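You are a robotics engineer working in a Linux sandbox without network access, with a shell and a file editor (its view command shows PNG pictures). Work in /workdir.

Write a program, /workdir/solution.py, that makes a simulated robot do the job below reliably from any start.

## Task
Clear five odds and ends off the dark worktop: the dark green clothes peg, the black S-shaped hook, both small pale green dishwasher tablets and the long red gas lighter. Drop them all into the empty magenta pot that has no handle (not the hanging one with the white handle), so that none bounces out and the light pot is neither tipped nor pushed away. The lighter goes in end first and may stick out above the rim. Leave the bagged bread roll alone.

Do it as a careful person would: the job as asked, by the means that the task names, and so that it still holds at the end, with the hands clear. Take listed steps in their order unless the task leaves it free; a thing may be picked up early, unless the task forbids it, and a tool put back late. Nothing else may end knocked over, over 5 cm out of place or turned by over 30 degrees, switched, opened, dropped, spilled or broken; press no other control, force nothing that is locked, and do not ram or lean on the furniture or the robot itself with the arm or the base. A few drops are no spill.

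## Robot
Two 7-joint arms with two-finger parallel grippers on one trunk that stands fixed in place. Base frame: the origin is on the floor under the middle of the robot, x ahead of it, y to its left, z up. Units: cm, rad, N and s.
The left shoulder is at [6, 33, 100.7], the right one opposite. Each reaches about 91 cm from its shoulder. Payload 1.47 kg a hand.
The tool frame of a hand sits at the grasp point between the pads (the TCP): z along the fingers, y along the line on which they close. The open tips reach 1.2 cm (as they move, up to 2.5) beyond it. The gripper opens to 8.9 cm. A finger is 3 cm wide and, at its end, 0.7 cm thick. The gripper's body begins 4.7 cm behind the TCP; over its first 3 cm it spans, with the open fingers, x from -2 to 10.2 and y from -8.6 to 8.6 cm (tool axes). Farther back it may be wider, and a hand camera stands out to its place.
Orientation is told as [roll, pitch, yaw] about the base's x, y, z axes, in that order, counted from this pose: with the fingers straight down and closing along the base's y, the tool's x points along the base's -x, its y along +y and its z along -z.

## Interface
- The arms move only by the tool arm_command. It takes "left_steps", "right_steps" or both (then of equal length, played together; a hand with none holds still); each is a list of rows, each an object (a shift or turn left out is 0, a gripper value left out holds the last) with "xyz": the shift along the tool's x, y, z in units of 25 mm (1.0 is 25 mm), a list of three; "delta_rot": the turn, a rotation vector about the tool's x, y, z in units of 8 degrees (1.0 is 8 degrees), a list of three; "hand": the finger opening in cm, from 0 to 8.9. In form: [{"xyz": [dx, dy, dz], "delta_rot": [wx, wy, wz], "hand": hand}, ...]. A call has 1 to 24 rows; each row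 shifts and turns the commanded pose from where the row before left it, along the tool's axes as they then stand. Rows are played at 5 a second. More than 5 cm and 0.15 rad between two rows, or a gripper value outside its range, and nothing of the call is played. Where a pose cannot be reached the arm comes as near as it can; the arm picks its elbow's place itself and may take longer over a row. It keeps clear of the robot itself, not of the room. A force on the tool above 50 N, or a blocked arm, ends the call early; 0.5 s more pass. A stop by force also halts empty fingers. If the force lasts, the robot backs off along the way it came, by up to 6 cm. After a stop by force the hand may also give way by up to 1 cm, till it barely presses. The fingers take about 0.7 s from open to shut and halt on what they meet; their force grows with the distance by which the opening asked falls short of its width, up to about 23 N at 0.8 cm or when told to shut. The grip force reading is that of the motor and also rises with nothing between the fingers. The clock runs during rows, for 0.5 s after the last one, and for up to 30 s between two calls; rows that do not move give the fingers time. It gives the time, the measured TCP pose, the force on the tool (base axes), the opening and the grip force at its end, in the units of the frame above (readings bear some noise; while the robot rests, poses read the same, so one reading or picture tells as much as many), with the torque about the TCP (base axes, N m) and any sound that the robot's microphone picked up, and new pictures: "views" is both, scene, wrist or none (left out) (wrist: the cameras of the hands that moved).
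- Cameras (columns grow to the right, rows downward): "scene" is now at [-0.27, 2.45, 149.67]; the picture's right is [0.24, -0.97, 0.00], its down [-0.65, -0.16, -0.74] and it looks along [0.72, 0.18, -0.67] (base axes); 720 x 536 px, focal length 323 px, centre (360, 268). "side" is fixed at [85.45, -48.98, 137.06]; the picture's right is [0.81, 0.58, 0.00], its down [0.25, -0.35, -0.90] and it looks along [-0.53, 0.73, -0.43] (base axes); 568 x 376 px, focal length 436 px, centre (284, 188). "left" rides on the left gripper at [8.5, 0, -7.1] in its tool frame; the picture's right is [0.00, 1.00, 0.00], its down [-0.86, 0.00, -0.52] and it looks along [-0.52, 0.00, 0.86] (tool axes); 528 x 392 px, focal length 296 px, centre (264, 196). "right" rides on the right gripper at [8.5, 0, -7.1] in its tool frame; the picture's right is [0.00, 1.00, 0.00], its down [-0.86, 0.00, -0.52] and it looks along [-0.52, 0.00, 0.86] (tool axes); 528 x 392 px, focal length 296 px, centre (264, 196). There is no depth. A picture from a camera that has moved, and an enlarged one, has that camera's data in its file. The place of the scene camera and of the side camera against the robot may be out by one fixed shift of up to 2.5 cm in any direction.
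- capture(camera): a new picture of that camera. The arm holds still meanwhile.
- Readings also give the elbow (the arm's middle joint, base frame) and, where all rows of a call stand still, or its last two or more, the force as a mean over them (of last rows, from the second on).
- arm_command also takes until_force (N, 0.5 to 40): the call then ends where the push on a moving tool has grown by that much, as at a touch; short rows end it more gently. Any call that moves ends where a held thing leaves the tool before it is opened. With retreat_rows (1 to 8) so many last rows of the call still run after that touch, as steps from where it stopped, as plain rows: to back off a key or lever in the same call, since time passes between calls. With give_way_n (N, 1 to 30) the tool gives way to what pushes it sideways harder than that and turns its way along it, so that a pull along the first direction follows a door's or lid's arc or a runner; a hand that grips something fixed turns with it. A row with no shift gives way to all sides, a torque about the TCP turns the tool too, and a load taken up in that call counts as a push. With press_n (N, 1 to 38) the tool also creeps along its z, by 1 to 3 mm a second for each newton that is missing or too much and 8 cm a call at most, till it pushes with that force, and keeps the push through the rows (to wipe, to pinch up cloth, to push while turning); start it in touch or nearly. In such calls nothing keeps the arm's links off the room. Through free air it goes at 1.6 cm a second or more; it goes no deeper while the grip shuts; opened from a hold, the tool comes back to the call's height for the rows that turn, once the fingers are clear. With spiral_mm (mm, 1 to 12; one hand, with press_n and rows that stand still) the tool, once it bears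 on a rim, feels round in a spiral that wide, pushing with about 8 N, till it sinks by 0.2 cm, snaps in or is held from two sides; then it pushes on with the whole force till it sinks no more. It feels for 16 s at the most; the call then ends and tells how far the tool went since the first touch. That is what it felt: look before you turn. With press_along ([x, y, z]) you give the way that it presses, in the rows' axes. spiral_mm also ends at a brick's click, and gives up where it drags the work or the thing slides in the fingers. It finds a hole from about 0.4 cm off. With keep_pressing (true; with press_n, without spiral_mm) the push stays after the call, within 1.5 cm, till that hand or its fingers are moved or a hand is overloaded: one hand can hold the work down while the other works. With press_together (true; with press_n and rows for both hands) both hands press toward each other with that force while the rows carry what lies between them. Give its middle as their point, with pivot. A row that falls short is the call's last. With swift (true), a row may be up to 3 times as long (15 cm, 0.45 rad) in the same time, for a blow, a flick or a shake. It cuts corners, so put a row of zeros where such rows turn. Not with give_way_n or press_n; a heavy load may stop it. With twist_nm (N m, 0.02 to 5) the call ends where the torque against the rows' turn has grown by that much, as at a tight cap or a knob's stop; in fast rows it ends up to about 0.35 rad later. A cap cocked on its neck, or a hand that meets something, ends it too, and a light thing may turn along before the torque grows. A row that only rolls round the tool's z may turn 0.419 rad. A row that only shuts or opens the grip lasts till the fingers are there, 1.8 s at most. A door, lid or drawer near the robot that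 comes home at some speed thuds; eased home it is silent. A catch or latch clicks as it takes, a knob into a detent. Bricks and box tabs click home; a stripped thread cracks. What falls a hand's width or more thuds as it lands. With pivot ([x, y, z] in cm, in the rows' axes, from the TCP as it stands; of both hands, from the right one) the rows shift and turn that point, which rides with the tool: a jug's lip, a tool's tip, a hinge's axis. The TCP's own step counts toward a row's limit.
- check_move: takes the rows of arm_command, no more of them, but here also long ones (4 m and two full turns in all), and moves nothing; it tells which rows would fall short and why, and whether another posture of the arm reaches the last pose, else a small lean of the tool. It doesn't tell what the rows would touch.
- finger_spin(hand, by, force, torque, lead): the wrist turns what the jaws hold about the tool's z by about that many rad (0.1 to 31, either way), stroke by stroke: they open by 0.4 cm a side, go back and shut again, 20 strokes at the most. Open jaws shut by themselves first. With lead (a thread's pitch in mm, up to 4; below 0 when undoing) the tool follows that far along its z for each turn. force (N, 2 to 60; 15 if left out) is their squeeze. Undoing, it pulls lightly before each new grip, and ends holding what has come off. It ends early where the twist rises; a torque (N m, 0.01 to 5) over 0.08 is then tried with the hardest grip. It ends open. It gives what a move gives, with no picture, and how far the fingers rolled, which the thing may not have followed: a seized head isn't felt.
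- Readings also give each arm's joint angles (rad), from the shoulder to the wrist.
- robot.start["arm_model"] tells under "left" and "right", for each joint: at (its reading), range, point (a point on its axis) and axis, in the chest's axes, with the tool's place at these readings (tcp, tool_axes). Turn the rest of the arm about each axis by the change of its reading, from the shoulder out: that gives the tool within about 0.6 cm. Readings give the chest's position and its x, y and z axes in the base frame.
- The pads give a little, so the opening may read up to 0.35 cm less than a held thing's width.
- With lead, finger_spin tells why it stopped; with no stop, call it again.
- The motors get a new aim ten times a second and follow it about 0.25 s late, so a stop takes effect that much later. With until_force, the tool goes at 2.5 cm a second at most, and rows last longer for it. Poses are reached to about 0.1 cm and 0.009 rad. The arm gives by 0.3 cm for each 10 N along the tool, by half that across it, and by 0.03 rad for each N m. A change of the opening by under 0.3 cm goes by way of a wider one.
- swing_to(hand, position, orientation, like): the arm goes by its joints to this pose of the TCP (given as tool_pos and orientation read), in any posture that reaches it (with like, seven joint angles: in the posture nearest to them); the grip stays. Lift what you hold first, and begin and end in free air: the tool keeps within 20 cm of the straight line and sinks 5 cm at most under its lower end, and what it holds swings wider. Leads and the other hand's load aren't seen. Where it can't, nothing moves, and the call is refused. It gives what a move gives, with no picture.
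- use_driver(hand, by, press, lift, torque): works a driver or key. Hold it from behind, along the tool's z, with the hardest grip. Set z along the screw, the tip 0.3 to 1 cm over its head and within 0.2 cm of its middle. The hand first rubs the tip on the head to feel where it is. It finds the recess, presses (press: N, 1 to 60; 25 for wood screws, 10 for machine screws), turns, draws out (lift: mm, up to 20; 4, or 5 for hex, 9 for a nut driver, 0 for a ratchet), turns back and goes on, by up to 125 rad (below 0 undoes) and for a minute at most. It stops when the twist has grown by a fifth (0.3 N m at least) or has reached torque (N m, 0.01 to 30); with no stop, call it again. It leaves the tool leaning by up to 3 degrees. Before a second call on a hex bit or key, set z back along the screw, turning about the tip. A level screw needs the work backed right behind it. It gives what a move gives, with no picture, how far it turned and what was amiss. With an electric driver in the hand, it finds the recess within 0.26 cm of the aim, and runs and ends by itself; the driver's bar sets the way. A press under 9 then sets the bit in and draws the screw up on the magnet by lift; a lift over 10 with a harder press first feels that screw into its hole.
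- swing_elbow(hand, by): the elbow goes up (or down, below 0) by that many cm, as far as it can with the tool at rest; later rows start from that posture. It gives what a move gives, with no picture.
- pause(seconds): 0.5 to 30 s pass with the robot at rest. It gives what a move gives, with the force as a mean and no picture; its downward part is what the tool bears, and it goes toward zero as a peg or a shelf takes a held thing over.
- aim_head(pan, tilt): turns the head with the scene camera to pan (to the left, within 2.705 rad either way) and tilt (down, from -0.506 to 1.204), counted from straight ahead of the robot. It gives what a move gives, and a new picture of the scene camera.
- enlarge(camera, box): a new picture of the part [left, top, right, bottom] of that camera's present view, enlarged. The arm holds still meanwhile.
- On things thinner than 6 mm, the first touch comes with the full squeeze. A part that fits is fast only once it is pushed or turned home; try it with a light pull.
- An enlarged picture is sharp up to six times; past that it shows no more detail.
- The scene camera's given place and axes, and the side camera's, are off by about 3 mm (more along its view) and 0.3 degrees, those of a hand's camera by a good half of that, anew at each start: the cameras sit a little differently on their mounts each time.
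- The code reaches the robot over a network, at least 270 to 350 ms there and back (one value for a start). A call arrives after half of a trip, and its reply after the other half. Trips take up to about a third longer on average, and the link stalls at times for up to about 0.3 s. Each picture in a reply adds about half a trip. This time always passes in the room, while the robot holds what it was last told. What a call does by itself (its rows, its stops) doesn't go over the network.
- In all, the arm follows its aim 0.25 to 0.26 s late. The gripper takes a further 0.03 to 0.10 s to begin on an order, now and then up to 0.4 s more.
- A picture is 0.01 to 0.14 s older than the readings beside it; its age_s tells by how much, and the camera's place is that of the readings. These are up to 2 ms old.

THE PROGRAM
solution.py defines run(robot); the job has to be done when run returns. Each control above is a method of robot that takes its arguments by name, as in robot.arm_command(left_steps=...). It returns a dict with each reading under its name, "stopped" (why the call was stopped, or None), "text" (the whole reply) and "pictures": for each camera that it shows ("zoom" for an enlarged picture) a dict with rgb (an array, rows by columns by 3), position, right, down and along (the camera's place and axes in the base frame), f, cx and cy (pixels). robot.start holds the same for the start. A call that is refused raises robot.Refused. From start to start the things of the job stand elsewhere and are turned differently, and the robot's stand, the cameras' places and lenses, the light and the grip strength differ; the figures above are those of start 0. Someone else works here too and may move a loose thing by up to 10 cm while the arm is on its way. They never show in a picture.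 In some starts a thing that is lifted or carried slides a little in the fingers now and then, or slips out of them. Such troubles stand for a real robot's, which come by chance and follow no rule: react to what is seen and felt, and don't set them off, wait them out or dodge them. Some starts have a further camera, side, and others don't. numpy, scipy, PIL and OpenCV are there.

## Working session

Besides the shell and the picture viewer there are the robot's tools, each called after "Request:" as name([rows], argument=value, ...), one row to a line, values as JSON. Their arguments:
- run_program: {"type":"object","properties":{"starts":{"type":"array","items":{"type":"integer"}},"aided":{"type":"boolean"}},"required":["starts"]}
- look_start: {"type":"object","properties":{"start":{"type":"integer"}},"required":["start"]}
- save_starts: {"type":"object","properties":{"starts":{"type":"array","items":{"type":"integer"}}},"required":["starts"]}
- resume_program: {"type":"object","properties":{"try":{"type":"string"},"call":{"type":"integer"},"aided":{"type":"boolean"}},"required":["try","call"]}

Start 0 reads:
t: 0.0
left_tool_pos: [35.76, 15.97, 119.23]
left_orientation: [0.0, 0.0, 0.0]
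left_ft_force: [-0.7, -0.1, -0.3]
left_moment: [0.0, 0.0, -0.02]
left_finger_gap: 8.89
left_grasp_force: 0.0
left_joint angles: [1.127, -0.414, -0.421, 1.744, -0.168, 1.777, -2.436]
left_elbow: [4.82, 40.46, 129.47]
right_tool_pos: [37.68, -10.68, 119.96]
right_orientation: [0.0, 0.0, 0.0]
right_ft_force: [0.0, 0.0, 0.6]
right_moment: [-0.03, 0.0, 0.0]
right_finger_gap: 8.89
right_grasp_force: 0.1
right_joint angles: [0.806, -0.213, -0.157, 1.587, -0.033, 1.765, -2.496]
right_elbow: [5.68, -34.51, 130.24]
chest position: [-0.01, 0.02, 100.71]
chest axes: [[1.0, 0.0, 0.0], [0.0, 1.0, 0.0], [0.0, 0.0, 1.0]]
head pan, tilt: [0.241, 0.733]
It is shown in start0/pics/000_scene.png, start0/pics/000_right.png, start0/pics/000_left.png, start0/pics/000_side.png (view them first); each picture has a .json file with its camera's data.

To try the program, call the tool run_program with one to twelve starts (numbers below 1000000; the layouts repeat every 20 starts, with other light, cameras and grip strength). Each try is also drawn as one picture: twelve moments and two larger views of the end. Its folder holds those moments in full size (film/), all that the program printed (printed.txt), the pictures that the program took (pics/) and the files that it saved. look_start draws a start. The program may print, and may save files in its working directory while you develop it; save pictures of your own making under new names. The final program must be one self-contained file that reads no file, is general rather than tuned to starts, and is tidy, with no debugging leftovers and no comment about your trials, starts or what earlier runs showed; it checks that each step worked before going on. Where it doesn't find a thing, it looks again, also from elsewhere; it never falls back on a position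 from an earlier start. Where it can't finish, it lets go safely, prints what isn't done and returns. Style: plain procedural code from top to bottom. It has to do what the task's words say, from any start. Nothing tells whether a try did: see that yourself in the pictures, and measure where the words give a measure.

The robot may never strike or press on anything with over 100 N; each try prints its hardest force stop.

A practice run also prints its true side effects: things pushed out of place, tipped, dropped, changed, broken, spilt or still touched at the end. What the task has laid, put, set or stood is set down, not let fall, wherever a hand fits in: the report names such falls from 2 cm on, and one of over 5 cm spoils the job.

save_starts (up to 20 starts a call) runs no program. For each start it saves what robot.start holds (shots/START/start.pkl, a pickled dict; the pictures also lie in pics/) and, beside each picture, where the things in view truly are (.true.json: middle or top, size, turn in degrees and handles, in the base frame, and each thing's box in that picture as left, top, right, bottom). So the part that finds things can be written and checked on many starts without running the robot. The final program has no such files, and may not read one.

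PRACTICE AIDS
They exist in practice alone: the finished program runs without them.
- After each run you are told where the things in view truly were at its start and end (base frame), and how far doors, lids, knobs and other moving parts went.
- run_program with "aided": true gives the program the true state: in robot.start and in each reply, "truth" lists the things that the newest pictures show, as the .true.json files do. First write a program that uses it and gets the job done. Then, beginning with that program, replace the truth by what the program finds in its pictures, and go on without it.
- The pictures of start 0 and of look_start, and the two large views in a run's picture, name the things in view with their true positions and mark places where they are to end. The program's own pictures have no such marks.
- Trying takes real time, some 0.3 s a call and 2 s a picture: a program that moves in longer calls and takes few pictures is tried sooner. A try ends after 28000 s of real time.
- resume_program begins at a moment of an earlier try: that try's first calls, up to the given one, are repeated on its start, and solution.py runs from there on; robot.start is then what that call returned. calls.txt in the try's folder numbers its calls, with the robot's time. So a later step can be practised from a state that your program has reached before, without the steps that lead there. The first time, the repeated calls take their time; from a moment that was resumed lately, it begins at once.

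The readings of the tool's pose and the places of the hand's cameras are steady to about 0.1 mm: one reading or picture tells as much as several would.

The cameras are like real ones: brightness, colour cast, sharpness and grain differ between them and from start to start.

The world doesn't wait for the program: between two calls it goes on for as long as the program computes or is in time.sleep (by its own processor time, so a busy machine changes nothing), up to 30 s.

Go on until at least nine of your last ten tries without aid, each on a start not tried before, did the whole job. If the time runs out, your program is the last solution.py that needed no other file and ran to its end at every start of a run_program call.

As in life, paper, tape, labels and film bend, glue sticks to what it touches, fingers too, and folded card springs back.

```bash
cd /workdir; ls -laR . | head -50; cat start0/pics/*.json; nproc; free -g; python3 -V; pip list 2>/dev/null
```

```text
.:
total 16
drwxr-xr-x  4 agent agent 4096 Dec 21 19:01 .
drwxr-xr-x 22 root  root  4096 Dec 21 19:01 ..
drwxr-xr-x  2 agent agent 4096 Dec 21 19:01 pics
drwxr-xr-x  3 agent agent 4096 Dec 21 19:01 start0

./pics:
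total 8
drwxr-xr-x 2 agent agent 4096 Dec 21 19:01 .
drwxr-xr-x 4 agent agent 4096 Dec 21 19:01 ..

./start0:
total 12
drwxr-xr-x 3 agent agent 4096 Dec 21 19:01 .
drwxr-xr-x 4 agent agent 4096 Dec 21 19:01 ..
drwxr-xr-x 2 agent agent 4096 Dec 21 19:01 pics

./start0/pics:
total 1488
drwxr-xr-x 2 agent agent   4096 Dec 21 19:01 .
drwxr-xr-x 3 agent agent   4096 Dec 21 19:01 ..
-rw-r--r-- 1 agent agent    190 Jan  1  1970 000_left.json
-rw-r--r-- 1 agent agent 298479 Jan  1  1970 000_left.png
-rw-r--r-- 1 agent agent    193 Jan  1  1970 000_right.json
-rw-r--r-- 1 agent agent 280727 Jan  1  1970 000_right.png
-rw-r--r-- 1 agent agent    195 Jan  1  1970 000_scene.json
-rw-r--r-- 1 agent agent 579510 Jan  1  1970 000_scene.png
-rw-r--r-- 1 agent agent    195 Jan  1  1970 000_side.json
-rw-r--r-- 1 agent agent 332043 Jan  1  1970 000_side.png
{"position": [27.24, 15.9, 126.35], "right": [-0.0008, 1.0, -0.0004], "down": [0.8568, 0.0008, 0.5156], "along": [0.5156, 0.0, -0.8568], "f": 296.0, "cx": 264.0, "cy": 196.0, "age_s": 0.028}{"position": [29.13, -10.72, 127.03], "right": [-0.0006, 1.0, -0.0005], "down": [0.8567, 0.0009, 0.5159], "along": [0.5159, -0.0, -0.8567], "f": 296.0, "cx": 264.0, "cy": 196.0, "age_s": 0.035}{"position": [-0.27, 2.45, 149.67], "right": [0.2389, -0.9711, 0.0], "down": [-0.6498, -0.1599, -0.7431], "along": [0.7216, 0.1775, -0.6692], "f": 322.8, "cx": 360.0, "cy": 268.0, "age_s": 0.018}{"position": [85.45, -48.98, 137.06], "right": [0.8127, 0.5826, 0.0], "down": [0.2503, -0.3492, -0.903], "along": [-0.5261, 0.7339, -0.4296], "f": 435.5, "cx": 284.0, "cy": 188.0, "age_s": 0.116}2
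               total        used        free      shared  buff/cache   available
Mem:               3           0           3           0           0           3
Swap:              0           0           0
Python 3.13.15
```

View /workdir/start0/pics/000_scene.png

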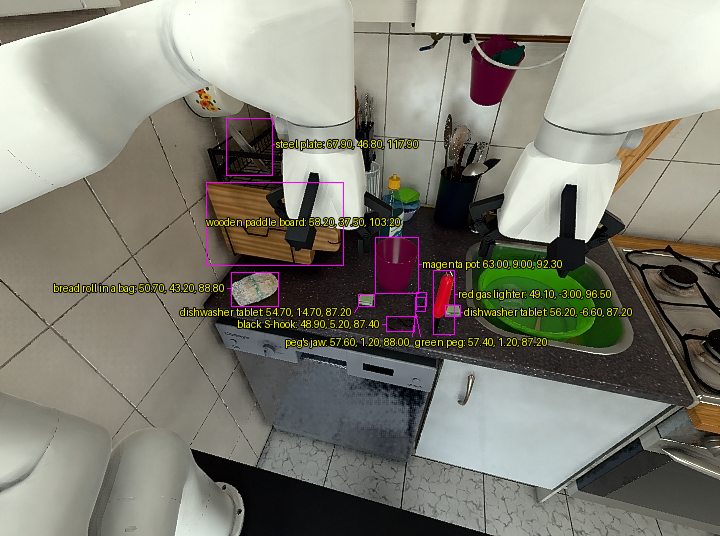

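View /workdir/start0/pics/000_right.png

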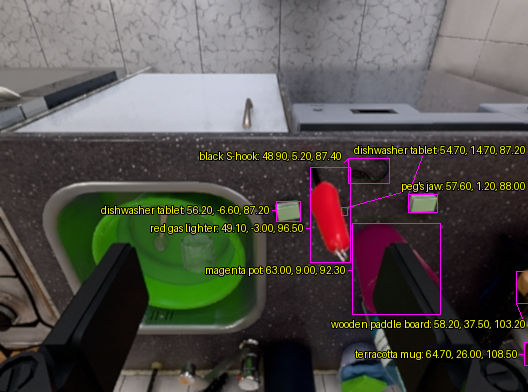

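View /workdir/start0/pics/000_left.png

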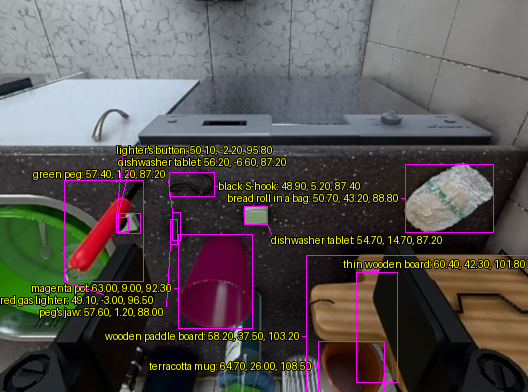

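View /workdir/start0/pics/000_side.png

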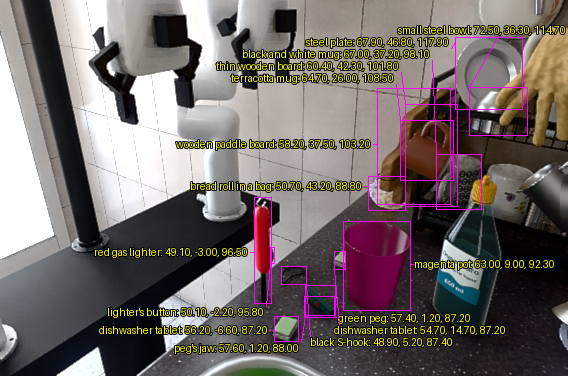

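Request:
save_starts(starts=[0,1,2,3,4,5,6,7,8,9,10,11,12,13,14,15,16,17,18,19])

```text
shots/0: start.pkl, pics/000_scene.true.json, pics/000_right.true.json, pics/000_left.true.json, pics/000_side.true.json
shots/1: start.pkl, pics/000_scene.true.json, pics/000_right.true.json, pics/000_left.true.json, pics/000_side.true.json
shots/2: start.pkl, pics/000_scene.true.json, pics/000_right.true.json, pics/000_left.true.json, pics/000_side.true.json
shots/3: start.pkl, pics/000_scene.true.json, pics/000_right.true.json, pics/000_left.true.json, pics/000_side.true.json
shots/4: start.pkl, pics/000_scene.true.json, pics/000_right.true.json, pics/000_left.true.json, pics/000_side.true.json
shots/5: start.pkl, pics/000_scene.true.json, pics/000_right.true.json, pics/000_left.true.json, pics/000_side.true.json
shots/6: start.pkl, pics/000_scene.true.json, pics/000_right.true.json, pics/000_left.true.json, pics/000_side.true.json
shots/7: start.pkl, pics/000_scene.true.json, pics/000_right.true.json, pics/000_left.true.json, pics/000_side.true.json
shots/8: start.pkl, pics/000_scene.true.json, pics/000_right.true.json, pics/000_left.true.json, pics/000_side.true.json
shots/9: start.pkl, pics/000_scene.true.json, pics/000_right.true.json, pics/000_left.true.json, pics/000_side.true.json
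shots/10: start.pkl, pics/000_scene.true.json, pics/000_right.true.json, pics/000_left.true.json, pics/000_side.true.json
shots/11: start.pkl, pics/000_scene.true.json, pics/000_right.true.json, pics/000_left.true.json, pics/000_side.true.json
shots/12: start.pkl, pics/000_scene.true.json, pics/000_right.true.json, pics/000_left.true.json, pics/000_side.true.json
shots/13: start.pkl, pics/000_scene.true.json, pics/000_right.true.json, pics/000_left.true.json, pics/000_side.true.json
shots/14: start.pkl, pics/000_scene.true.json, pics/000_right.true.json, pics/000_left.true.json, pics/000_side.true.json
shots/15: start.pkl, pics/000_scene.true.json, pics/000_right.true.json, pics/000_left.true.json, pics/000_side.true.json
shots/16: start.pkl, pics/000_scene.true.json, pics/000_right.true.json, pics/000_left.true.json, pics/000_side.true.json
shots/17: start.pkl, pics/000_scene.true.json, pics/000_right.true.json, pics/000_left.true.json, pics/000_side.true.json
shots/18: start.pkl, pics/000_scene.true.json, pics/000_right.true.json, pics/000_left.true.json, pics/000_side.true.json
shots/19: start.pkl, pics/000_scene.true.json, pics/000_right.true.json, pics/000_left.true.json, pics/000_side.true.json
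```

```bash
cd /workdir; ls shots/0 shots/0/pics; cat shots/0/pics/000_scene.true.json; echo; cat shots/0/pics/000_side.true.json; echo; python3 -c "
import pickle,numpy as np,cv2,scipy
print(np.__version__,cv2.__version__,scipy.__version__)
s=pickle.load(open('shots/0/start.pkl','rb'))
for k,v in s.items():
    if k=='pictures':
        for c,p in v.items(): print(c,{a:(b if a!='rgb' else b.shape) for a,b in p.items()})
    else: print(k,':',v)
"
```

```text
shots/0:
pics
start.pkl

shots/0/pics:
000_left.json
000_left.png
000_left.true.json
000_right.json
000_right.png
000_right.true.json
000_scene.json
000_scene.png
000_scene.true.json
000_side.json
000_side.png
000_side.true.json
{"time_s": 0.0, "things": [{"name": "green peg", "centre": [57.4, 1.2, 87.2], "size": [6.0, 1.2, 1.4], "yaw": -12.0, "tilt": 0, "foot_top_z": [86.5, 87.9], "box": [415, 297, 425, 311]}, {"name": "magenta pot", "centre": [63.0, 9.0, 92.3], "size": [10.6, 10.3, 11.5], "yaw": -90.0, "tilt": 0, "foot_top_z": [86.5, 98.0], "box": [375, 237, 418, 293]}, {"name": "dishwasher tablet", "centre": [54.7, 14.7, 87.2], "size": [2.6, 3.6, 1.4], "yaw": 3.0, "tilt": 0, "foot_top_z": [86.5, 87.9], "box": [358, 294, 374, 306]}, {"name": "black S-hook", "centre": [48.9, 5.2, 87.4], "size": [4.1, 2.9, 6.8], "yaw": 1.0, "tilt": 76, "foot_top_z": [85.1, 89.8], "box": [386, 316, 414, 331]}, {"name": "dishwasher tablet", "centre": [56.2, -6.6, 87.2], "size": [2.6, 3.6, 1.4], "yaw": 12.0, "tilt": 0, "foot_top_z": [86.5, 87.9], "box": [445, 305, 460, 316]}, {"name": "red gas lighter", "centre": [49.1, -3.0, 96.5], "size": [4.1, 2.1, 19.9], "yaw": 146.0, "tilt": 0, "foot_top_z": [86.5, 106.4], "box": [433, 270, 454, 334]}, {"name": "lighter's button", "centre": [50.1, -2.2, 95.8], "moves": "slides", "axis": [-0.56,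 -0.83, 0.0], "now": -0.0, "shut_open": [0.0, 0.3]}, {"name": "terracotta mug", "centre": [64.7, 26.0, 108.5], "size": [10.5, 6.6, 7.0], "yaw": -2.0, "tilt": 74, "foot_top_z": [102.4, 114.6], "handles": [[65.5, 25.9, 113.0]]}, {"name": "wooden paddle board", "centre": [58.2, 37.5, 103.2], "size": [31.0, 2.3, 19.0], "yaw": -90.0, "tilt": 0, "foot_top_z": [93.6, 112.7], "box": [206, 182, 343, 265]}, {"name": "peg's jaw", "centre": [57.6, 1.2, 88.0], "moves": "turns", "axis": [-0.2, -0.98, 0.0], "pivot": [57.4, 1.2, 87.5], "now": -0.0, "shut_open": [0.0, 30.0], "box": [416, 292, 426, 306]}, {"name": "thin wooden board", "centre": [60.4, 42.3, 101.8], "size": [25.0, 1.0, 16.2], "yaw": -90.0, "tilt": 0, "foot_top_z": [93.6, 109.9]}, {"name": "small steel bowl", "centre": [72.5, 36.3, 114.7], "size": [9.4, 9.2, 6.8], "yaw": -90.0, "tilt": 180, "foot_top_z": [111.3, 118.1]}, {"name": "bread roll in a bag", "centre": [50.7, 43.2, 88.8], "corners": [[56.0, 41.3, 88.1], [48.6, 48.6, 88.7], [45.8, 44.8, 89.1], [52.4, 38.1, 88.7]], "top_z": 91.5, "box": [231, 272, 278, 306]}, {"name": "black and white mug", "centre": [67.0, 37.2, 98.1], "size": [11.3, 7.4, 9.2], "yaw": -102.0, "tilt": 180, "foot_top_z": [93.5, 102.7], "handles": [[66.0, 32.3, 97.5]]}, {"name": "steel plate", "centre": [67.9, 46.8, 117.9], "size": [15.6, 15.6, 1.7], "yaw": -128.0, "tilt": 65, "foot_top_z": [108.8, 126.9], "box": [226, 118, 272, 175]}]}
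{"time_s": 0.0, "things": [{"name": "green peg", "centre": [57.4, 1.2, 87.2], "size": [6.0, 1.2, 1.4], "yaw": -12.0, "tilt": 0, "foot_top_z": [86.5, 87.9], "box": [304, 296, 334, 317]}, {"name": "magenta pot", "centre": [63.0, 9.0, 92.3], "size": [10.6, 10.3, 11.5], "yaw": -90.0, "tilt": 0, "foot_top_z": [86.5, 98.0], "box": [343, 221, 410, 310]}, {"name": "dishwasher tablet", "centre": [54.7, 14.7, 87.2], "size": [2.6, 3.6, 1.4], "yaw": 3.0, "tilt": 0, "foot_top_z": [86.5, 87.9], "box": [334, 251, 345, 269]}, {"name": "black S-hook", "centre": [48.9, 5.2, 87.4], "size": [4.1, 2.9, 6.8], "yaw": 1.0, "tilt": 76, "foot_top_z": [85.1, 89.8], "box": [281, 266, 306, 284]}, {"name": "dishwasher tablet", "centre": [56.2, -6.6, 87.2], "size": [2.6, 3.6, 1.4], "yaw": 12.0, "tilt": 0, "foot_top_z": [86.5, 87.9], "box": [274, 316, 298, 341]}, {"name": "red gas lighter", "centre": [49.1, -3.0, 96.5], "size": [4.1, 2.1, 19.9], "yaw": 146.0, "tilt": 0, "foot_top_z": [86.5, 106.4], "box": [254, 197, 271, 303]}, {"name": "lighter's button", "centre": [50.1, -2.2, 95.8], "moves": "slides", "axis": [-0.56, -0.83, 0.0], "now": -0.0, "shut_open": [0.0, 0.3], "box": [270, 247, 274, 263]}, {"name": "terracotta mug", "centre": [64.7, 26.0, 108.5], "size": [10.5, 6.6, 7.0], "yaw": -2.0, "tilt": 74, "foot_top_z": [102.4, 114.6], "handles": [[65.5, 25.9, 113.0]], "box": [400, 120, 453, 180]}, {"name": "wooden paddle board", "centre": [58.2, 37.5, 103.2], "size": [31.0, 2.3, 19.0], "yaw": -90.0, "tilt": 0, "foot_top_z": [93.6, 112.7], "box": [377, 88, 450, 204]}, {"name": "peg's jaw", "centre": [57.6, 1.2, 88.0], "moves": "turns", "axis": [-0.2, -0.98, 0.0], "pivot": [57.4, 1.2, 87.5], "now": -0.0, "shut_open": [0.0, 30.0], "box": [305, 285, 335, 315]}, {"name": "thin wooden board", "centre": [60.4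, 42.3, 101.8], "size": [25.0, 1.0, 16.2], "yaw": -90.0, "tilt": 0, "foot_top_z": [93.6, 109.9], "box": [405, 104, 457, 206]}, {"name": "small steel bowl", "centre": [72.5, 36.3, 114.7], "size": [9.4, 9.2, 6.8], "yaw": -90.0, "tilt": 180, "foot_top_z": [111.3, 118.1], "box": [469, 87, 527, 135]}, {"name": "bread roll in a bag", "centre": [50.7, 43.2, 88.8], "corners": [[56.0, 41.3, 88.1], [48.6, 48.6, 88.7], [45.8, 44.8, 89.1], [52.4, 38.1, 88.7]], "top_z": 91.5, "box": [368, 176, 405, 210]}, {"name": "black and white mug", "centre": [67.0, 37.2, 98.1], "size": [11.3, 7.4, 9.2], "yaw": -102.0, "tilt": 180, "foot_top_z": [93.5, 102.7], "handles": [[66.0, 32.3, 97.5]], "box": [436, 154, 481, 209]}, {"name": "steel plate", "centre": [67.9, 46.8, 117.9], "size": [15.6, 15.6, 1.7], "yaw": -128.0, "tilt": 65, "foot_top_z": [108.8, 126.9], "box": [455, 37, 522, 109]}]}
2.3.5 4.12.0 1.16.1
stopped : None
text : t: 0.0
left_tool_pos: [35.76, 15.97, 119.23]
left_orientation: [0.0, 0.0, 0.0]
left_ft_force: [-0.7, -0.1, -0.3]
left_moment: [0.0, 0.0, -0.02]
left_finger_gap: 8.89
left_grasp_force: 0.0
left_joint angles: [1.127, -0.414, -0.421, 1.744, -0.168, 1.777, -2.436]
left_elbow: [4.82, 40.46, 129.47]
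right_tool_pos: [37.68, -10.68, 119.96]
right_orientation: [0.0, 0.0, 0.0]
right_ft_force: [0.0, 0.0, 0.6]
right_moment: [-0.03, 0.0, 0.0]
right_finger_gap: 8.89
right_grasp_force: 0.1
right_joint angles: [0.806, -0.213, -0.157, 1.587, -0.033, 1.765, -2.496]
right_elbow: [5.68, -34.51, 130.24]
chest position: [-0.01, 0.02, 100.71]
chest axes: [[1.0, 0.0, 0.0], [0.0, 1.0, 0.0], [0.0, 0.0, 1.0]]
head pan, tilt: [0.241, 0.733]
t : 0.0
left_tool_pos : [35.76, 15.97, 119.23]
left_orientation : [0.0, 0.0, 0.0]
left_ft_force : [-0.7, -0.1, -0.3]
left_moment : [0.0, 0.0, -0.02]
left_finger_gap : 8.89
left_grasp_force : 0.0
left_joint angles : [1.127, -0.414, -0.421, 1.744, -0.168, 1.777, -2.436]
left_elbow : [4.82, 40.46, 129.47]
right_tool_pos : [37.68, -10.68, 119.96]
right_orientation : [0.0, 0.0, 0.0]
right_ft_force : [0.0, 0.0, 0.6]
right_moment : [-0.03, 0.0, 0.0]
right_finger_gap : 8.89
right_grasp_force : 0.1
right_joint angles : [0.806, -0.213, -0.157, 1.587, -0.033, 1.765, -2.496]
right_elbow : [5.68, -34.51, 130.24]
chest position : [-0.01, 0.02, 100.71]
chest axes : [[1.0, 0.0, 0.0], [0.0, 1.0, 0.0], [0.0, 0.0, 1.0]]
head pan, tilt : [0.241, 0.733]
scene {'position': array([ -0.27,   2.45, 149.67]), 'right': array([ 0.2389, -0.9711,  0.    ]), 'down': array([-0.6498, -0.1599, -0.7431]), 'along': array([ 0.7216,  0.1775, -0.6692]), 'f': 322.8, 'cx': 360.0, 'cy': 268.0, 'age_s': 0.018, 'rgb': (536, 720, 3)}
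right {'position': array([ 29.13, -10.72, 127.03]), 'right': array([-6.e-04,  1.e+00, -5.e-04]), 'down': array([0.8567, 0.0009, 0.5159]), 'along': array([ 0.5159, -0.    , -0.8567]), 'f': 296.0, 'cx': 264.0, 'cy': 196.0, 'age_s': 0.035, 'rgb': (392, 528, 3)}
left {'position': array([ 27.24,  15.9 , 126.35]), 'right': array([-8.e-04,  1.e+00, -4.e-04]), 'down': array([8.568e-01, 8.000e-04, 5.156e-01]), 'along': array([ 0.5156,  0.    , -0.8568]), 'f': 296.0, 'cx': 264.0, 'cy': 196.0, 'age_s': 0.028, 'rgb': (392, 528, 3)}
side {'position': array([ 85.45, -48.98, 137.06]), 'right': array([0.8127, 0.5826, 0.    ]), 'down': array([ 0.2503, -0.3492, -0.903 ]), 'along': array([-0.5261,  0.7339, -0.4296]), 'f': 435.5, 'cx': 284.0, 'cy': 188.0, 'age_s': 0.116, 'rgb': (376, 568, 3)}
arm_model : {'left': {'at': [1.12801, -0.41364, -0.4208, 1.74341, -0.16842, 1.77657, -2.43718], 'range': [[-3.05433, 3.05433], [-2.02458, 2.05949], [-3.05433, 3.05433], [-0.05236, 3.15905], [-3.05433, 3.05433], [-1.65806, 3.10669], [-3.05433, 3.05433]], 'point': [[6.0, 33.0, 0.0], [6.0, 33.0, 0.0], [0.95, 43.64, 26.83], [4.77, 40.6, 28.75], [29.97, 20.89, 43.23], [29.97, 20.89, 43.23], [35.76, 15.96, 33.52]], 'axis': [[0.0, 0.0, -1.0], [0.9035, 0.4285, 0.0], [0.1723, -0.3632, -0.9156], [0.6645, 0.7291, -0.1642], [-0.746, 0.6339, -0.2041], [0.6476, 0.762, -0.0001], [0.0002, 0.0, 1.0]], 'slides': [False, False, False, False, False, False, False], 'tcp': [35.76, 15.96, 18.54], 'tool_axes': [[-1.0, -0.0001, 0.0002], [-0.0001, 1.0, 0.0], [-0.0002, 0.0, -1.0]]}, 'right': {'at': [0.80704, -0.2131, -0.15778, 1.58668, -0.03403, 1.76523, -2.49547], 'range': [[-3.05433, 3.05433], [-2.02458, 2.05949], [-3.05433, 3.05433], [-0.05236, 3.15905], [-3.05433, 3.05433], [-1.65806, 3.10669], [-3.05433, 3.05433]], 'point':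 [[6.0, -33.0, 0.0], [6.0, -33.0, 0.0], [1.71, -37.48, 28.64], [5.81, -34.39, 29.73], [31.61, -15.26, 43.95], [31.61, -15.26, 43.95], [37.67, -10.69, 34.25]], 'axis': [[0.0, 0.0, 1.0], [-0.7222, 0.6917, 0.0], [-0.1463, -0.1528, 0.9774], [-0.607, 0.794, 0.0332], [0.7833, 0.5908, 0.1933], [-0.6021, 0.7984, -0.0001], [0.0001, -0.0001, -1.0]], 'slides': [False, False, False, False, False, False, False], 'tcp': [37.67, -10.69, 19.27], 'tool_axes': [[-1.0, 0.0, -0.0001], [0.0, 1.0, -0.0001], [0.0001, -0.0001, -1.0]]}}
```

```bash
cd /workdir; cat > tab.py <<'E'
import json,glob,pickle,sys
import os
for s in sorted(int(x) for x in os.listdir('shots')):
    st=pickle.load(open(f'shots/{s}/start.pkl','rb'))
    seen={}
    for f in glob.glob(f'shots/{s}/pics/*.true.json'):
        for t in json.load(open(f))['things']:
            seen[(t['name'],tuple(t['centre']))]=t
    print('==',s,list(st['pictures']),st['left_tool_pos'],st['right_tool_pos'],st['chest position'],st['head pan, tilt'],st['pictures']['scene']['f'],st['pictures']['left']['f'],st['pictures']['left']['rgb'].shape,st['pictures']['scene']['rgb'].shape)
    for k,t in sorted(seen.items()):
        if any(w in k[0] for w in ['green peg','pot','tablet','hook','gas lighter','bread','paddle']):
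            print('  ',k[0][:16].ljust(16),t['centre'],t.get('size'),t.get('yaw'),t.get('tilt'),t.get('foot_top_z'))
E
python3 tab.py
```

```text
== 0 ['scene', 'right', 'left', 'side'] [35.76, 15.97, 119.23] [37.68, -10.68, 119.96] [-0.01, 0.02, 100.71] [0.241, 0.733] 322.8 296.0 (392, 528, 3) (536, 720, 3)
   black S-hook     [48.9, 5.2, 87.4] [4.1, 2.9, 6.8] 1.0 76 [85.1, 89.8]
   bread roll in a  [50.7, 43.2, 88.8] None None None None
   dishwasher table [54.7, 14.7, 87.2] [2.6, 3.6, 1.4] 3.0 0 [86.5, 87.9]
   dishwasher table [56.2, -6.6, 87.2] [2.6, 3.6, 1.4] 12.0 0 [86.5, 87.9]
   green peg        [57.4, 1.2, 87.2] [6.0, 1.2, 1.4] -12.0 0 [86.5, 87.9]
   magenta pot      [63.0, 9.0, 92.3] [10.6, 10.3, 11.5] -90.0 0 [86.5, 98.0]
   red gas lighter  [49.1, -3.0, 96.5] [4.1, 2.1, 19.9] 146.0 0 [86.5, 106.4]
   wooden paddle bo [58.2, 37.5, 103.2] [31.0, 2.3, 19.0] -90.0 0 [93.6, 112.7]
== 1 ['scene', 'right', 'left', 'side'] [30.5, 9.8, 129.35] [35.61, -16.26, 122.44] [0.0, 0.0, 100.72] [-0.29, 0.613] 287.9 296.0 (392, 528, 3) (536, 720, 3)
   black S-hook     [58.9, 0.2, 87.4] [4.1, 2.9, 6.8] 1.0 76 [85.1, 89.8]
   dishwasher table [62.8, 14.1, 87.2] [2.6, 3.6, 1.4] 175.0 0 [86.5, 87.9]
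   dishwasher table [70.6, -11.0, 87.2] [2.6, 3.6, 1.4] -159.0 0 [86.5, 87.9]
   green peg        [59.1, -9.8, 87.2] [6.0, 1.2, 1.4] -91.0 0 [86.5, 87.9]
   magenta pot      [70.7, 2.5, 92.3] [10.6, 10.3, 11.5] -122.0 0 [86.5, 98.0]
   red gas lighter  [84.1, -2.9, 96.5] [4.1, 2.1, 19.9] 50.0 0 [86.5, 106.4]
== 2 ['scene', 'right', 'left', 'side'] [35.17, 17.23, 126.44] [36.58, -14.02, 125.4] [0.01, 0.01, 100.7] [0.159, 0.611] 270.9 296.0 (392, 528, 3) (536, 720, 3)
   black S-hook     [53.9, 5.2, 87.4] [4.1, 2.9, 6.8] 1.0 76 [85.1, 89.8]
   dishwasher table [51.9, -7.7, 87.2] [2.6, 3.6, 1.4] 23.0 0 [86.5, 87.9]
   dishwasher table [51.9, 12.3, 87.2] [2.6, 3.6, 1.4] 136.0 0 [86.5, 87.9]
   green peg        [60.7, 10.8, 87.2] [6.0, 1.2, 1.4] 91.0 0 [86.5, 87.9]
   magenta pot      [64.7, -2.8, 92.3] [10.6, 10.3, 11.5] -45.0 0 [86.5, 98.0]
   red gas lighter  [80.7, -1.7, 96.5] [4.1, 2.1, 19.9] 74.0 0 [86.5, 106.4]
   wooden paddle bo [63.2, 37.5, 103.2] [31.0, 2.3, 19.0] -90.0 0 [93.6, 112.7]
== 3 ['scene', 'right', 'left', 'side'] [26.32, 18.25, 128.95] [31.32, -6.68, 125.37] [0.01, -0.01, 100.7] [-0.04, 0.653] 325.6 296.0 (392, 528, 3) (536, 720, 3)
   black S-hook     [48.9, 0.2, 87.4] [4.1, 2.9, 6.8] 1.0 76 [85.1, 89.8]
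   dishwasher table [47.5, 16.5, 87.2] [2.6, 3.6, 1.4] -75.0 0 [86.5, 87.9]
   dishwasher table [48.1, 9.6, 87.2] [2.6, 3.6, 1.4] -142.0 0 [86.5, 87.9]
   green peg        [55.5, 11.1, 87.2] [6.0, 1.2, 1.4] -86.0 0 [86.5, 87.9]
   magenta pot      [63.0, 4.0, 92.3] [10.6, 10.3, 11.5] -90.0 0 [86.5, 98.0]
   red gas lighter  [72.8, -2.0, 96.5] [4.1, 2.1, 19.9] -116.0 0 [86.5, 106.4]
   wooden paddle bo [58.2, 32.5, 103.2] [31.0, 2.3, 19.0] -90.0 0 [93.6, 112.7]
== 4 ['scene', 'right', 'left', 'side'] [36.55, 14.08, 125.53] [30.85, -8.66, 126.6] [-0.01, -0.0, 100.71] [0.211, 0.597] 292.5 296.0 (392, 528, 3) (536, 720, 3)
   black S-hook     [48.9, 0.2, 87.4] [4.1, 2.9, 6.8] 1.0 76 [85.1, 89.8]
   dishwasher table [49.1, -11.8, 87.2] [2.6, 3.6, 1.4] -160.0 0 [86.5, 87.9]
   dishwasher table [56.6, 13.9, 87.2] [2.6, 3.6, 1.4] 77.0 0 [86.5, 87.9]
   green peg        [50.3, 16.3, 87.2] [6.0, 1.2, 1.4] -58.0 0 [86.5, 87.9]
   magenta pot      [61.9, 2.7, 92.3] [10.6, 10.3, 11.5] 142.0 0 [86.5, 98.0]
   red gas lighter  [68.9, -10.3, 96.5] [4.1, 2.1, 19.9] 143.0 0 [86.5, 106.4]
   wooden paddle bo [58.2, 32.5, 103.2] [31.0, 2.3, 19.0] -90.0 0 [93.6, 112.7]
== 5 ['scene', 'right', 'left', 'side'] [32.58, 21.74, 128.99] [37.04, -12.73, 122.99] [-0.0, 0.0, 100.69] [-0.058, 0.897] 272.3 296.0 (392, 528, 3) (536, 720, 3)
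   black S-hook     [53.9, 5.2, 87.4] [4.1, 2.9, 6.8] 1.0 76 [85.1, 89.8]
   dishwasher table [52.8, 20.1, 87.2] [2.6, 3.6, 1.4] 46.0 0 [86.5, 87.9]
   dishwasher table [62.3, -5.2, 87.2] [2.6, 3.6, 1.4] 86.0 0 [86.5, 87.9]
   green peg        [59.6, 15.5, 87.2] [6.0, 1.2, 1.4] -113.0 0 [86.5, 87.9]
   magenta pot      [68.0, 9.0, 92.3] [10.6, 10.3, 11.5] -90.0 0 [86.5, 98.0]
   red gas lighter  [79.6, 0.1, 96.5] [4.1, 2.1, 19.9] -75.0 0 [86.5, 106.4]
   wooden paddle bo [63.2, 37.5, 103.2] [31.0, 2.3, 19.0] -90.0 0 [93.6, 112.7]
== 6 ['scene', 'right', 'left', 'side'] [37.06, 12.68, 122.74] [30.71, -9.13, 126.34] [0.0, 0.02, 100.7] [-0.04, 0.606] 366.7 296.0 (392, 528, 3) (536, 720, 3)
   black S-hook     [58.9, 0.2, 87.4] [4.1, 2.9, 6.8] 1.0 76 [85.1, 89.8]
   dishwasher table [57.9, 7.3, 87.2] [2.6, 3.6, 1.4] 110.0 0 [86.5, 87.9]
   dishwasher table [66.2, -11.5, 87.2] [2.6, 3.6, 1.4] -44.0 0 [86.5, 87.9]
   green peg        [70.8, 14.8, 87.2] [6.0, 1.2, 1.4] -175.0 0 [86.5, 87.9]
   magenta pot      [70.5, 3.4, 92.3] [10.6, 10.3, 11.5] -161.0 0 [86.5, 98.0]
   red gas lighter  [78.0, -6.8, 96.5] [4.1, 2.1, 19.9] 70.0 0 [86.5, 106.4]
   wooden paddle bo [68.2, 32.5, 103.2] [31.0, 2.3, 19.0] -90.0 0 [93.6, 112.7]
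== 7 ['scene', 'right', 'left', 'side'] [36.15, 15.06, 121.09] [35.55, -16.45, 123.68] [0.01, -0.0, 100.69] [-0.208, 0.763] 313.4 296.0 (392, 528, 3) (536, 720, 3)
   black S-hook     [53.9, 0.2, 87.4] [4.1, 2.9, 6.8] 1.0 76 [85.1, 89.8]
   bread roll in a  [55.8, 38.2, 88.8] None None None None
   dishwasher table [52.0, -13.0, 87.2] [2.6, 3.6, 1.4] 34.0 0 [86.5, 87.9]
   dishwasher table [59.0, 10.3, 87.2] [2.6, 3.6, 1.4] 16.0 0 [86.5, 87.9]
   green peg        [64.6, -6.7, 87.2] [6.0, 1.2, 1.4] 164.0 0 [86.5, 87.9]
   magenta pot      [69.1, 8.7, 92.3] [10.6, 10.3, 11.5] -8.0 0 [86.5, 98.0]
   red gas lighter  [73.8, -9.6, 96.5] [4.1, 2.1, 19.9] -127.0 0 [86.5, 106.4]
   wooden paddle bo [63.2, 32.5, 103.2] [31.0, 2.3, 19.0] -90.0 0 [93.6, 112.7]
== 8 ['scene', 'right', 'left', 'side'] [34.97, 17.63, 124.33] [30.62, -9.43, 129.4] [0.01, -0.01, 100.7] [-0.223, 0.585] 320.4 296.0 (392, 528, 3) (536, 720, 3)
   black S-hook     [58.9, 0.2, 87.4] [4.1, 2.9, 6.8] 1.0 76 [85.1, 89.8]
   dishwasher table [62.2, -8.8, 87.2] [2.6, 3.6, 1.4] -51.0 0 [86.5, 87.9]
   dishwasher table [68.4, 13.6, 87.2] [2.6, 3.6, 1.4] -121.0 0 [86.5, 87.9]
   green peg        [60.5, 9.7, 87.2] [6.0, 1.2, 1.4] 48.0 0 [86.5, 87.9]
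   magenta pot      [74.0, 1.6, 92.3] [10.6, 10.3, 11.5] 171.0 0 [86.5, 98.0]
   red gas lighter  [69.8, -11.0, 96.5] [4.1, 2.1, 19.9] -78.0 0 [86.5, 106.4]
   wooden paddle bo [68.2, 32.5, 103.2] [31.0, 2.3, 19.0] -90.0 0 [93.6, 112.7]
== 9 ['scene', 'right', 'left', 'side'] [28.72, 14.19, 127.81] [31.0, -8.03, 127.69] [-0.0, -0.01, 100.7] [-0.124, 0.635] 316.9 296.0 (392, 528, 3) (536, 720, 3)
   black S-hook     [53.9, 5.2, 87.4] [4.1, 2.9, 6.8] 1.0 76 [85.1, 89.8]
   dishwasher table [52.6, 19.6, 87.2] [2.6, 3.6, 1.4] -91.0 0 [86.5, 87.9]
   dishwasher table [61.3, -7.2, 87.2] [2.6, 3.6, 1.4] 117.0 0 [86.5, 87.9]
   green peg        [59.6, 15.6, 87.2] [6.0, 1.2, 1.4] 16.0 0 [86.5, 87.9]
   magenta pot      [64.3, 5.4, 92.3] [10.6, 10.3, 11.5] 14.0 0 [86.5, 98.0]
   red gas lighter  [73.6, -1.4, 96.5] [4.1, 2.1, 19.9] -109.0 0 [86.5, 106.4]
== 10 ['scene', 'right', 'left', 'side'] [34.87, 17.81, 124.49] [37.02, -12.73, 123.97] [0.0, -0.01, 100.72] [0.058, 0.744] 328.7 296.0 (392, 528, 3) (536, 720, 3)
   black S-hook     [53.9, 0.2, 87.4] [4.1, 2.9, 6.8] 1.0 76 [85.1, 89.8]
   dishwasher table [55.0, 17.0, 87.2] [2.6, 3.6, 1.4] -90.0 0 [86.5, 87.9]
   dishwasher table [63.1, -7.7, 87.2] [2.6, 3.6, 1.4] -37.0 0 [86.5, 87.9]
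   green peg        [54.4, 10.9, 87.2] [6.0, 1.2, 1.4] 67.0 0 [86.5, 87.9]
   magenta pot      [68.0, 8.1, 92.3] [10.6, 10.3, 11.5] -115.0 0 [86.5, 98.0]
   red gas lighter  [75.7, -7.3, 96.5] [4.1, 2.1, 19.9] -176.0 0 [86.5, 106.4]
   wooden paddle bo [63.2, 32.5, 103.2] [31.0, 2.3, 19.0] -90.0 0 [93.6, 112.7]
== 11 ['scene', 'right', 'left', 'side'] [35.8, 15.86, 121.91] [30.64, -9.32, 124.74] [-0.0, 0.0, 100.71] [-0.061, 0.789] 322.0 296.0 (392, 528, 3) (536, 720, 3)
   black S-hook     [58.9, 0.2, 87.4] [4.1, 2.9, 6.8] 1.0 76 [85.1, 89.8]
   dishwasher table [59.1, 10.1, 87.2] [2.6, 3.6, 1.4] -95.0 0 [86.5, 87.9]
   dishwasher table [60.0, 17.0, 87.2] [2.6, 3.6, 1.4] -90.0 0 [86.5, 87.9]
   green peg        [69.7, 13.5, 87.2] [6.0, 1.2, 1.4] -13.0 0 [86.5, 87.9]
   magenta pot      [73.1, 0.6, 92.3] [10.6, 10.3, 11.5] 40.0 0 [86.5, 98.0]
   red gas lighter  [61.1, -12.2, 96.5] [4.1, 2.1, 19.9] 75.0 0 [86.5, 106.4]
   wooden paddle bo [68.2, 32.5, 103.2] [31.0, 2.3, 19.0] -90.0 0 [93.6, 112.7]
== 12 ['scene', 'right', 'left', 'side'] [27.9, 15.76, 121.64] [36.9, -13.11, 121.71] [-0.01, -0.0, 100.68] [-0.091, 0.648] 276.7 296.0 (392, 528, 3) (536, 720, 3)
   black S-hook     [48.9, 0.2, 87.4] [4.1, 2.9, 6.8] 1.0 76 [85.1, 89.8]
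   dishwasher table [52.9, -8.7, 87.2] [2.6, 3.6, 1.4] -53.0 0 [86.5, 87.9]
   dishwasher table [54.8, 3.9, 87.2] [2.6, 3.6, 1.4] -2.0 0 [86.5, 87.9]
   green peg        [47.2, 11.3, 87.2] [6.0, 1.2, 1.4] -52.0 0 [86.5, 87.9]
   magenta pot      [63.8, 8.6, 92.3] [10.6, 10.3, 11.5] -13.0 0 [86.5, 98.0]
   red gas lighter  [76.0, -9.6, 96.5] [4.1, 2.1, 19.9] 62.0 0 [86.5, 106.4]
   wooden paddle bo [58.2, 32.5, 103.2] [31.0, 2.3, 19.0] -90.0 0 [93.6, 112.7]
== 13 ['scene', 'right', 'left', 'side'] [36.73, 13.55, 124.52] [34.6, -18.3, 124.52] [-0.0, 0.0, 100.7] [-0.023, 0.794] 280.0 296.0 (392, 528, 3) (536, 720, 3)
   black S-hook     [53.9, 0.2, 87.4] [4.1, 2.9, 6.8] 1.0 76 [85.1, 89.8]
   dishwasher table [55.2, -13.0, 87.2] [2.6, 3.6, 1.4] 14.0 0 [86.5, 87.9]
   dishwasher table [58.3, 7.5, 87.2] [2.6, 3.6, 1.4] -53.0 0 [86.5, 87.9]
   green peg        [62.4, -11.4, 87.2] [6.0, 1.2, 1.4] 144.0 0 [86.5, 87.9]
   magenta pot      [64.4, -2.2, 92.3] [10.6, 10.3, 11.5] -92.0 0 [86.5, 98.0]
   red gas lighter  [74.0, -9.1, 96.5] [4.1, 2.1, 19.9] -112.0 0 [86.5, 106.4]
   wooden paddle bo [63.2, 32.5, 103.2] [31.0, 2.3, 19.0] -90.0 0 [93.6, 112.7]
== 14 ['scene', 'right', 'left', 'side'] [35.91, 15.68, 122.6] [36.9, -12.97, 120.21] [-0.02, 0.02, 100.7] [0.218, 0.841] 278.5 296.0 (392, 528, 3) (536, 720, 3)
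   black S-hook     [48.9, 0.2, 87.4] [4.1, 2.9, 6.8] 1.0 76 [85.1, 89.8]
   bread roll in a  [50.8, 38.2, 88.8] None None None None
   dishwasher table [46.1, 15.2, 87.2] [2.6, 3.6, 1.4] 166.0 0 [86.5, 87.9]
   dishwasher table [56.7, -8.4, 87.2] [2.6, 3.6, 1.4] -139.0 0 [86.5, 87.9]
   green peg        [67.5, -4.5, 87.2] [6.0, 1.2, 1.4] -125.0 0 [86.5, 87.9]
   magenta pot      [57.8, 4.2, 92.3] [10.6, 10.3, 11.5] 95.0 0 [86.5, 98.0]
   red gas lighter  [73.9, -0.6, 96.5] [4.1, 2.1, 19.9] -89.0 0 [86.5, 106.4]
   wooden paddle bo [58.2, 32.5, 103.2] [31.0, 2.3, 19.0] -90.0 0 [93.6, 112.7]
== 15 ['scene', 'right', 'left', 'side'] [29.86, 11.64, 126.61] [34.39, -18.73, 125.82] [0.01, -0.0, 100.7] [-0.019, 0.586] 328.6 296.0 (392, 528, 3) (536, 720, 3)
   black S-hook     [53.9, 0.2, 87.4] [4.1, 2.9, 6.8] 1.0 76 [85.1, 89.8]
   dishwasher table [55.0, 17.0, 87.2] [2.6, 3.6, 1.4] -90.0 0 [86.5, 87.9]
   dishwasher table [68.3, -12.2, 87.2] [2.6, 3.6, 1.4] 79.0 0 [86.5, 87.9]
   green peg        [58.7, -11.5, 87.2] [6.0, 1.2, 1.4] 96.0 0 [86.5, 87.9]
   magenta pot      [65.0, 7.0, 92.3] [10.6, 10.3, 11.5] 94.0 0 [86.5, 98.0]
   red gas lighter  [78.1, -11.7, 96.5] [4.1, 2.1, 19.9] -31.0 0 [86.5, 106.4]
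== 16 ['scene', 'right', 'left', 'side'] [35.68, 16.17, 122.51] [35.08, -17.43, 121.24] [0.0, 0.0, 100.7] [-0.082, 0.874] 364.4 296.0 (392, 528, 3) (536, 720, 3)
   black S-hook     [48.9, 0.2, 87.4] [4.1, 2.9, 6.8] 1.0 76 [85.1, 89.8]
   bread roll in a  [50.8, 38.2, 88.8] None None None None
   dishwasher table [47.8, 16.1, 87.2] [2.6, 3.6, 1.4] -14.0 0 [86.5, 87.9]
   dishwasher table [72.9, -8.4, 87.2] [2.6, 3.6, 1.4] 69.0 0 [86.5, 87.9]
   green peg        [51.9, 9.7, 87.2] [6.0, 1.2, 1.4] 114.0 0 [86.5, 87.9]
   magenta pot      [62.2, 7.3, 92.3] [10.6, 10.3, 11.5] -81.0 0 [86.5, 98.0]
   red gas lighter  [61.7, -12.4, 96.5] [4.1, 2.1, 19.9] 167.0 0 [86.5, 106.4]
   wooden paddle bo [58.2, 32.5, 103.2] [31.0, 2.3, 19.0] -90.0 0 [93.6, 112.7]
== 17 ['scene', 'right', 'left', 'side'] [29.73, 11.94, 130.11] [36.67, -13.69, 122.14] [0.0, -0.0, 100.71] [0.346, 0.735] 282.4 296.0 (392, 528, 3) (536, 720, 3)
   black S-hook     [53.9, 0.2, 87.4] [4.1, 2.9, 6.8] 1.0 76 [85.1, 89.8]
   dishwasher table [55.3, 14.5, 87.2] [2.6, 3.6, 1.4] -9.0 0 [86.5, 87.9]
   dishwasher table [63.7, -12.0, 87.2] [2.6, 3.6, 1.4] -37.0 0 [86.5, 87.9]
   green peg        [68.9, 13.4, 87.2] [6.0, 1.2, 1.4] 175.0 0 [86.5, 87.9]
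   magenta pot      [66.3, 3.1, 92.3] [10.6, 10.3, 11.5] -159.0 0 [86.5, 98.0]
   red gas lighter  [76.6, -9.1, 96.5] [4.1, 2.1, 19.9] 43.0 0 [86.5, 106.4]
== 18 ['scene', 'right', 'left', 'side'] [35.07, 17.42, 120.5] [35.49, -16.55, 120.4] [-0.0, 0.03, 100.7] [0.044, 0.822] 293.7 296.0 (392, 528, 3) (536, 720, 3)
   black S-hook     [53.9, 0.2, 87.4] [4.1, 2.9, 6.8] 1.0 76 [85.1, 89.8]
   bread roll in a  [55.8, 38.2, 88.8] None None None None
   dishwasher table [52.9, -12.1, 87.2] [2.6, 3.6, 1.4] -159.0 0 [86.5, 87.9]
   dishwasher table [56.7, 13.9, 87.2] [2.6, 3.6, 1.4] -80.0 0 [86.5, 87.9]
   green peg        [52.6, 6.0, 87.2] [6.0, 1.2, 1.4] -15.0 0 [86.5, 87.9]
   magenta pot      [69.1, -4.2, 92.3] [10.6, 10.3, 11.5] 13.0 0 [86.5, 98.0]
   red gas lighter  [64.4, 12.8, 96.5] [4.1, 2.1, 19.9] 97.0 0 [86.5, 106.4]
   wooden paddle bo [63.2, 32.5, 103.2] [31.0, 2.3, 19.0] -90.0 0 [93.6, 112.7]
== 19 ['scene', 'right', 'left', 'side'] [28.72, 14.21, 127.99] [35.23, -17.09, 119.75] [0.01, 0.01, 100.7] [-0.223, 0.677] 295.0 296.0 (392, 528, 3) (536, 720, 3)
   black S-hook     [58.9, 0.2, 87.4] [4.1, 2.9, 6.8] 1.0 76 [85.1, 89.8]
   dishwasher table [58.1, 16.5, 87.2] [2.6, 3.6, 1.4] 23.0 0 [86.5, 87.9]
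   dishwasher table [79.9, -11.7, 87.2] [2.6, 3.6, 1.4] 21.0 0 [86.5, 87.9]
   green peg        [70.3, -6.5, 87.2] [6.0, 1.2, 1.4] -169.0 0 [86.5, 87.9]
   magenta pot      [70.3, 4.2, 92.3] [10.6, 10.3, 11.5] -136.0 0 [86.5, 98.0]
   red gas lighter  [68.1, -12.5, 96.5] [4.1, 2.1, 19.9] 94.0 0 [86.5, 106.4]
```

```bash
cd /workdir; cat > mont.py <<'E'
import pickle,numpy as np,cv2,sys
def mont(ims,cols):
    h=max(i.shape[0] for i in ims);w=max(i.shape[1] for i in ims)
    rows=(len(ims)+cols-1)//cols
    M=np.zeros((rows*h,cols*w,3),np.uint8)
    for k,i in enumerate(ims):
        M[k//cols*h:k//cols*h+i.shape[0],k%cols*w:k%cols*w+i.shape[1]]=i
    return M
if __name__=='__main__':
  for cam in ['scene','side','left']:
    ims=[]
    for s in range(20):
        st=pickle.load(open(f'shots/{s}/start.pkl','rb'))
        if cam not in st['pictures']: continue
        im=st['pictures'][cam]['rgb'][:,:,::-1].copy()
        cv2.putText(im,str(s),(10,30),0,1,(0,255,255),2)
        ims.append(im)
    for j in range(0,len(ims),6):
        cv2.imwrite(f'/tmp/m_{cam}_{j//6}.png',mont(ims[j:j+6],3))
E
python3 mont.py; ls /tmp/m_*
```

```text
/tmp/m_left_0.png
/tmp/m_left_1.png
/tmp/m_left_2.png
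/tmp/m_left_3.png
/tmp/m_scene_0.png
/tmp/m_scene_1.png
/tmp/m_scene_2.png
/tmp/m_scene_3.png
/tmp/m_side_0.png
/tmp/m_side_1.png
/tmp/m_side_2.png
/tmp/m_side_3.png
```

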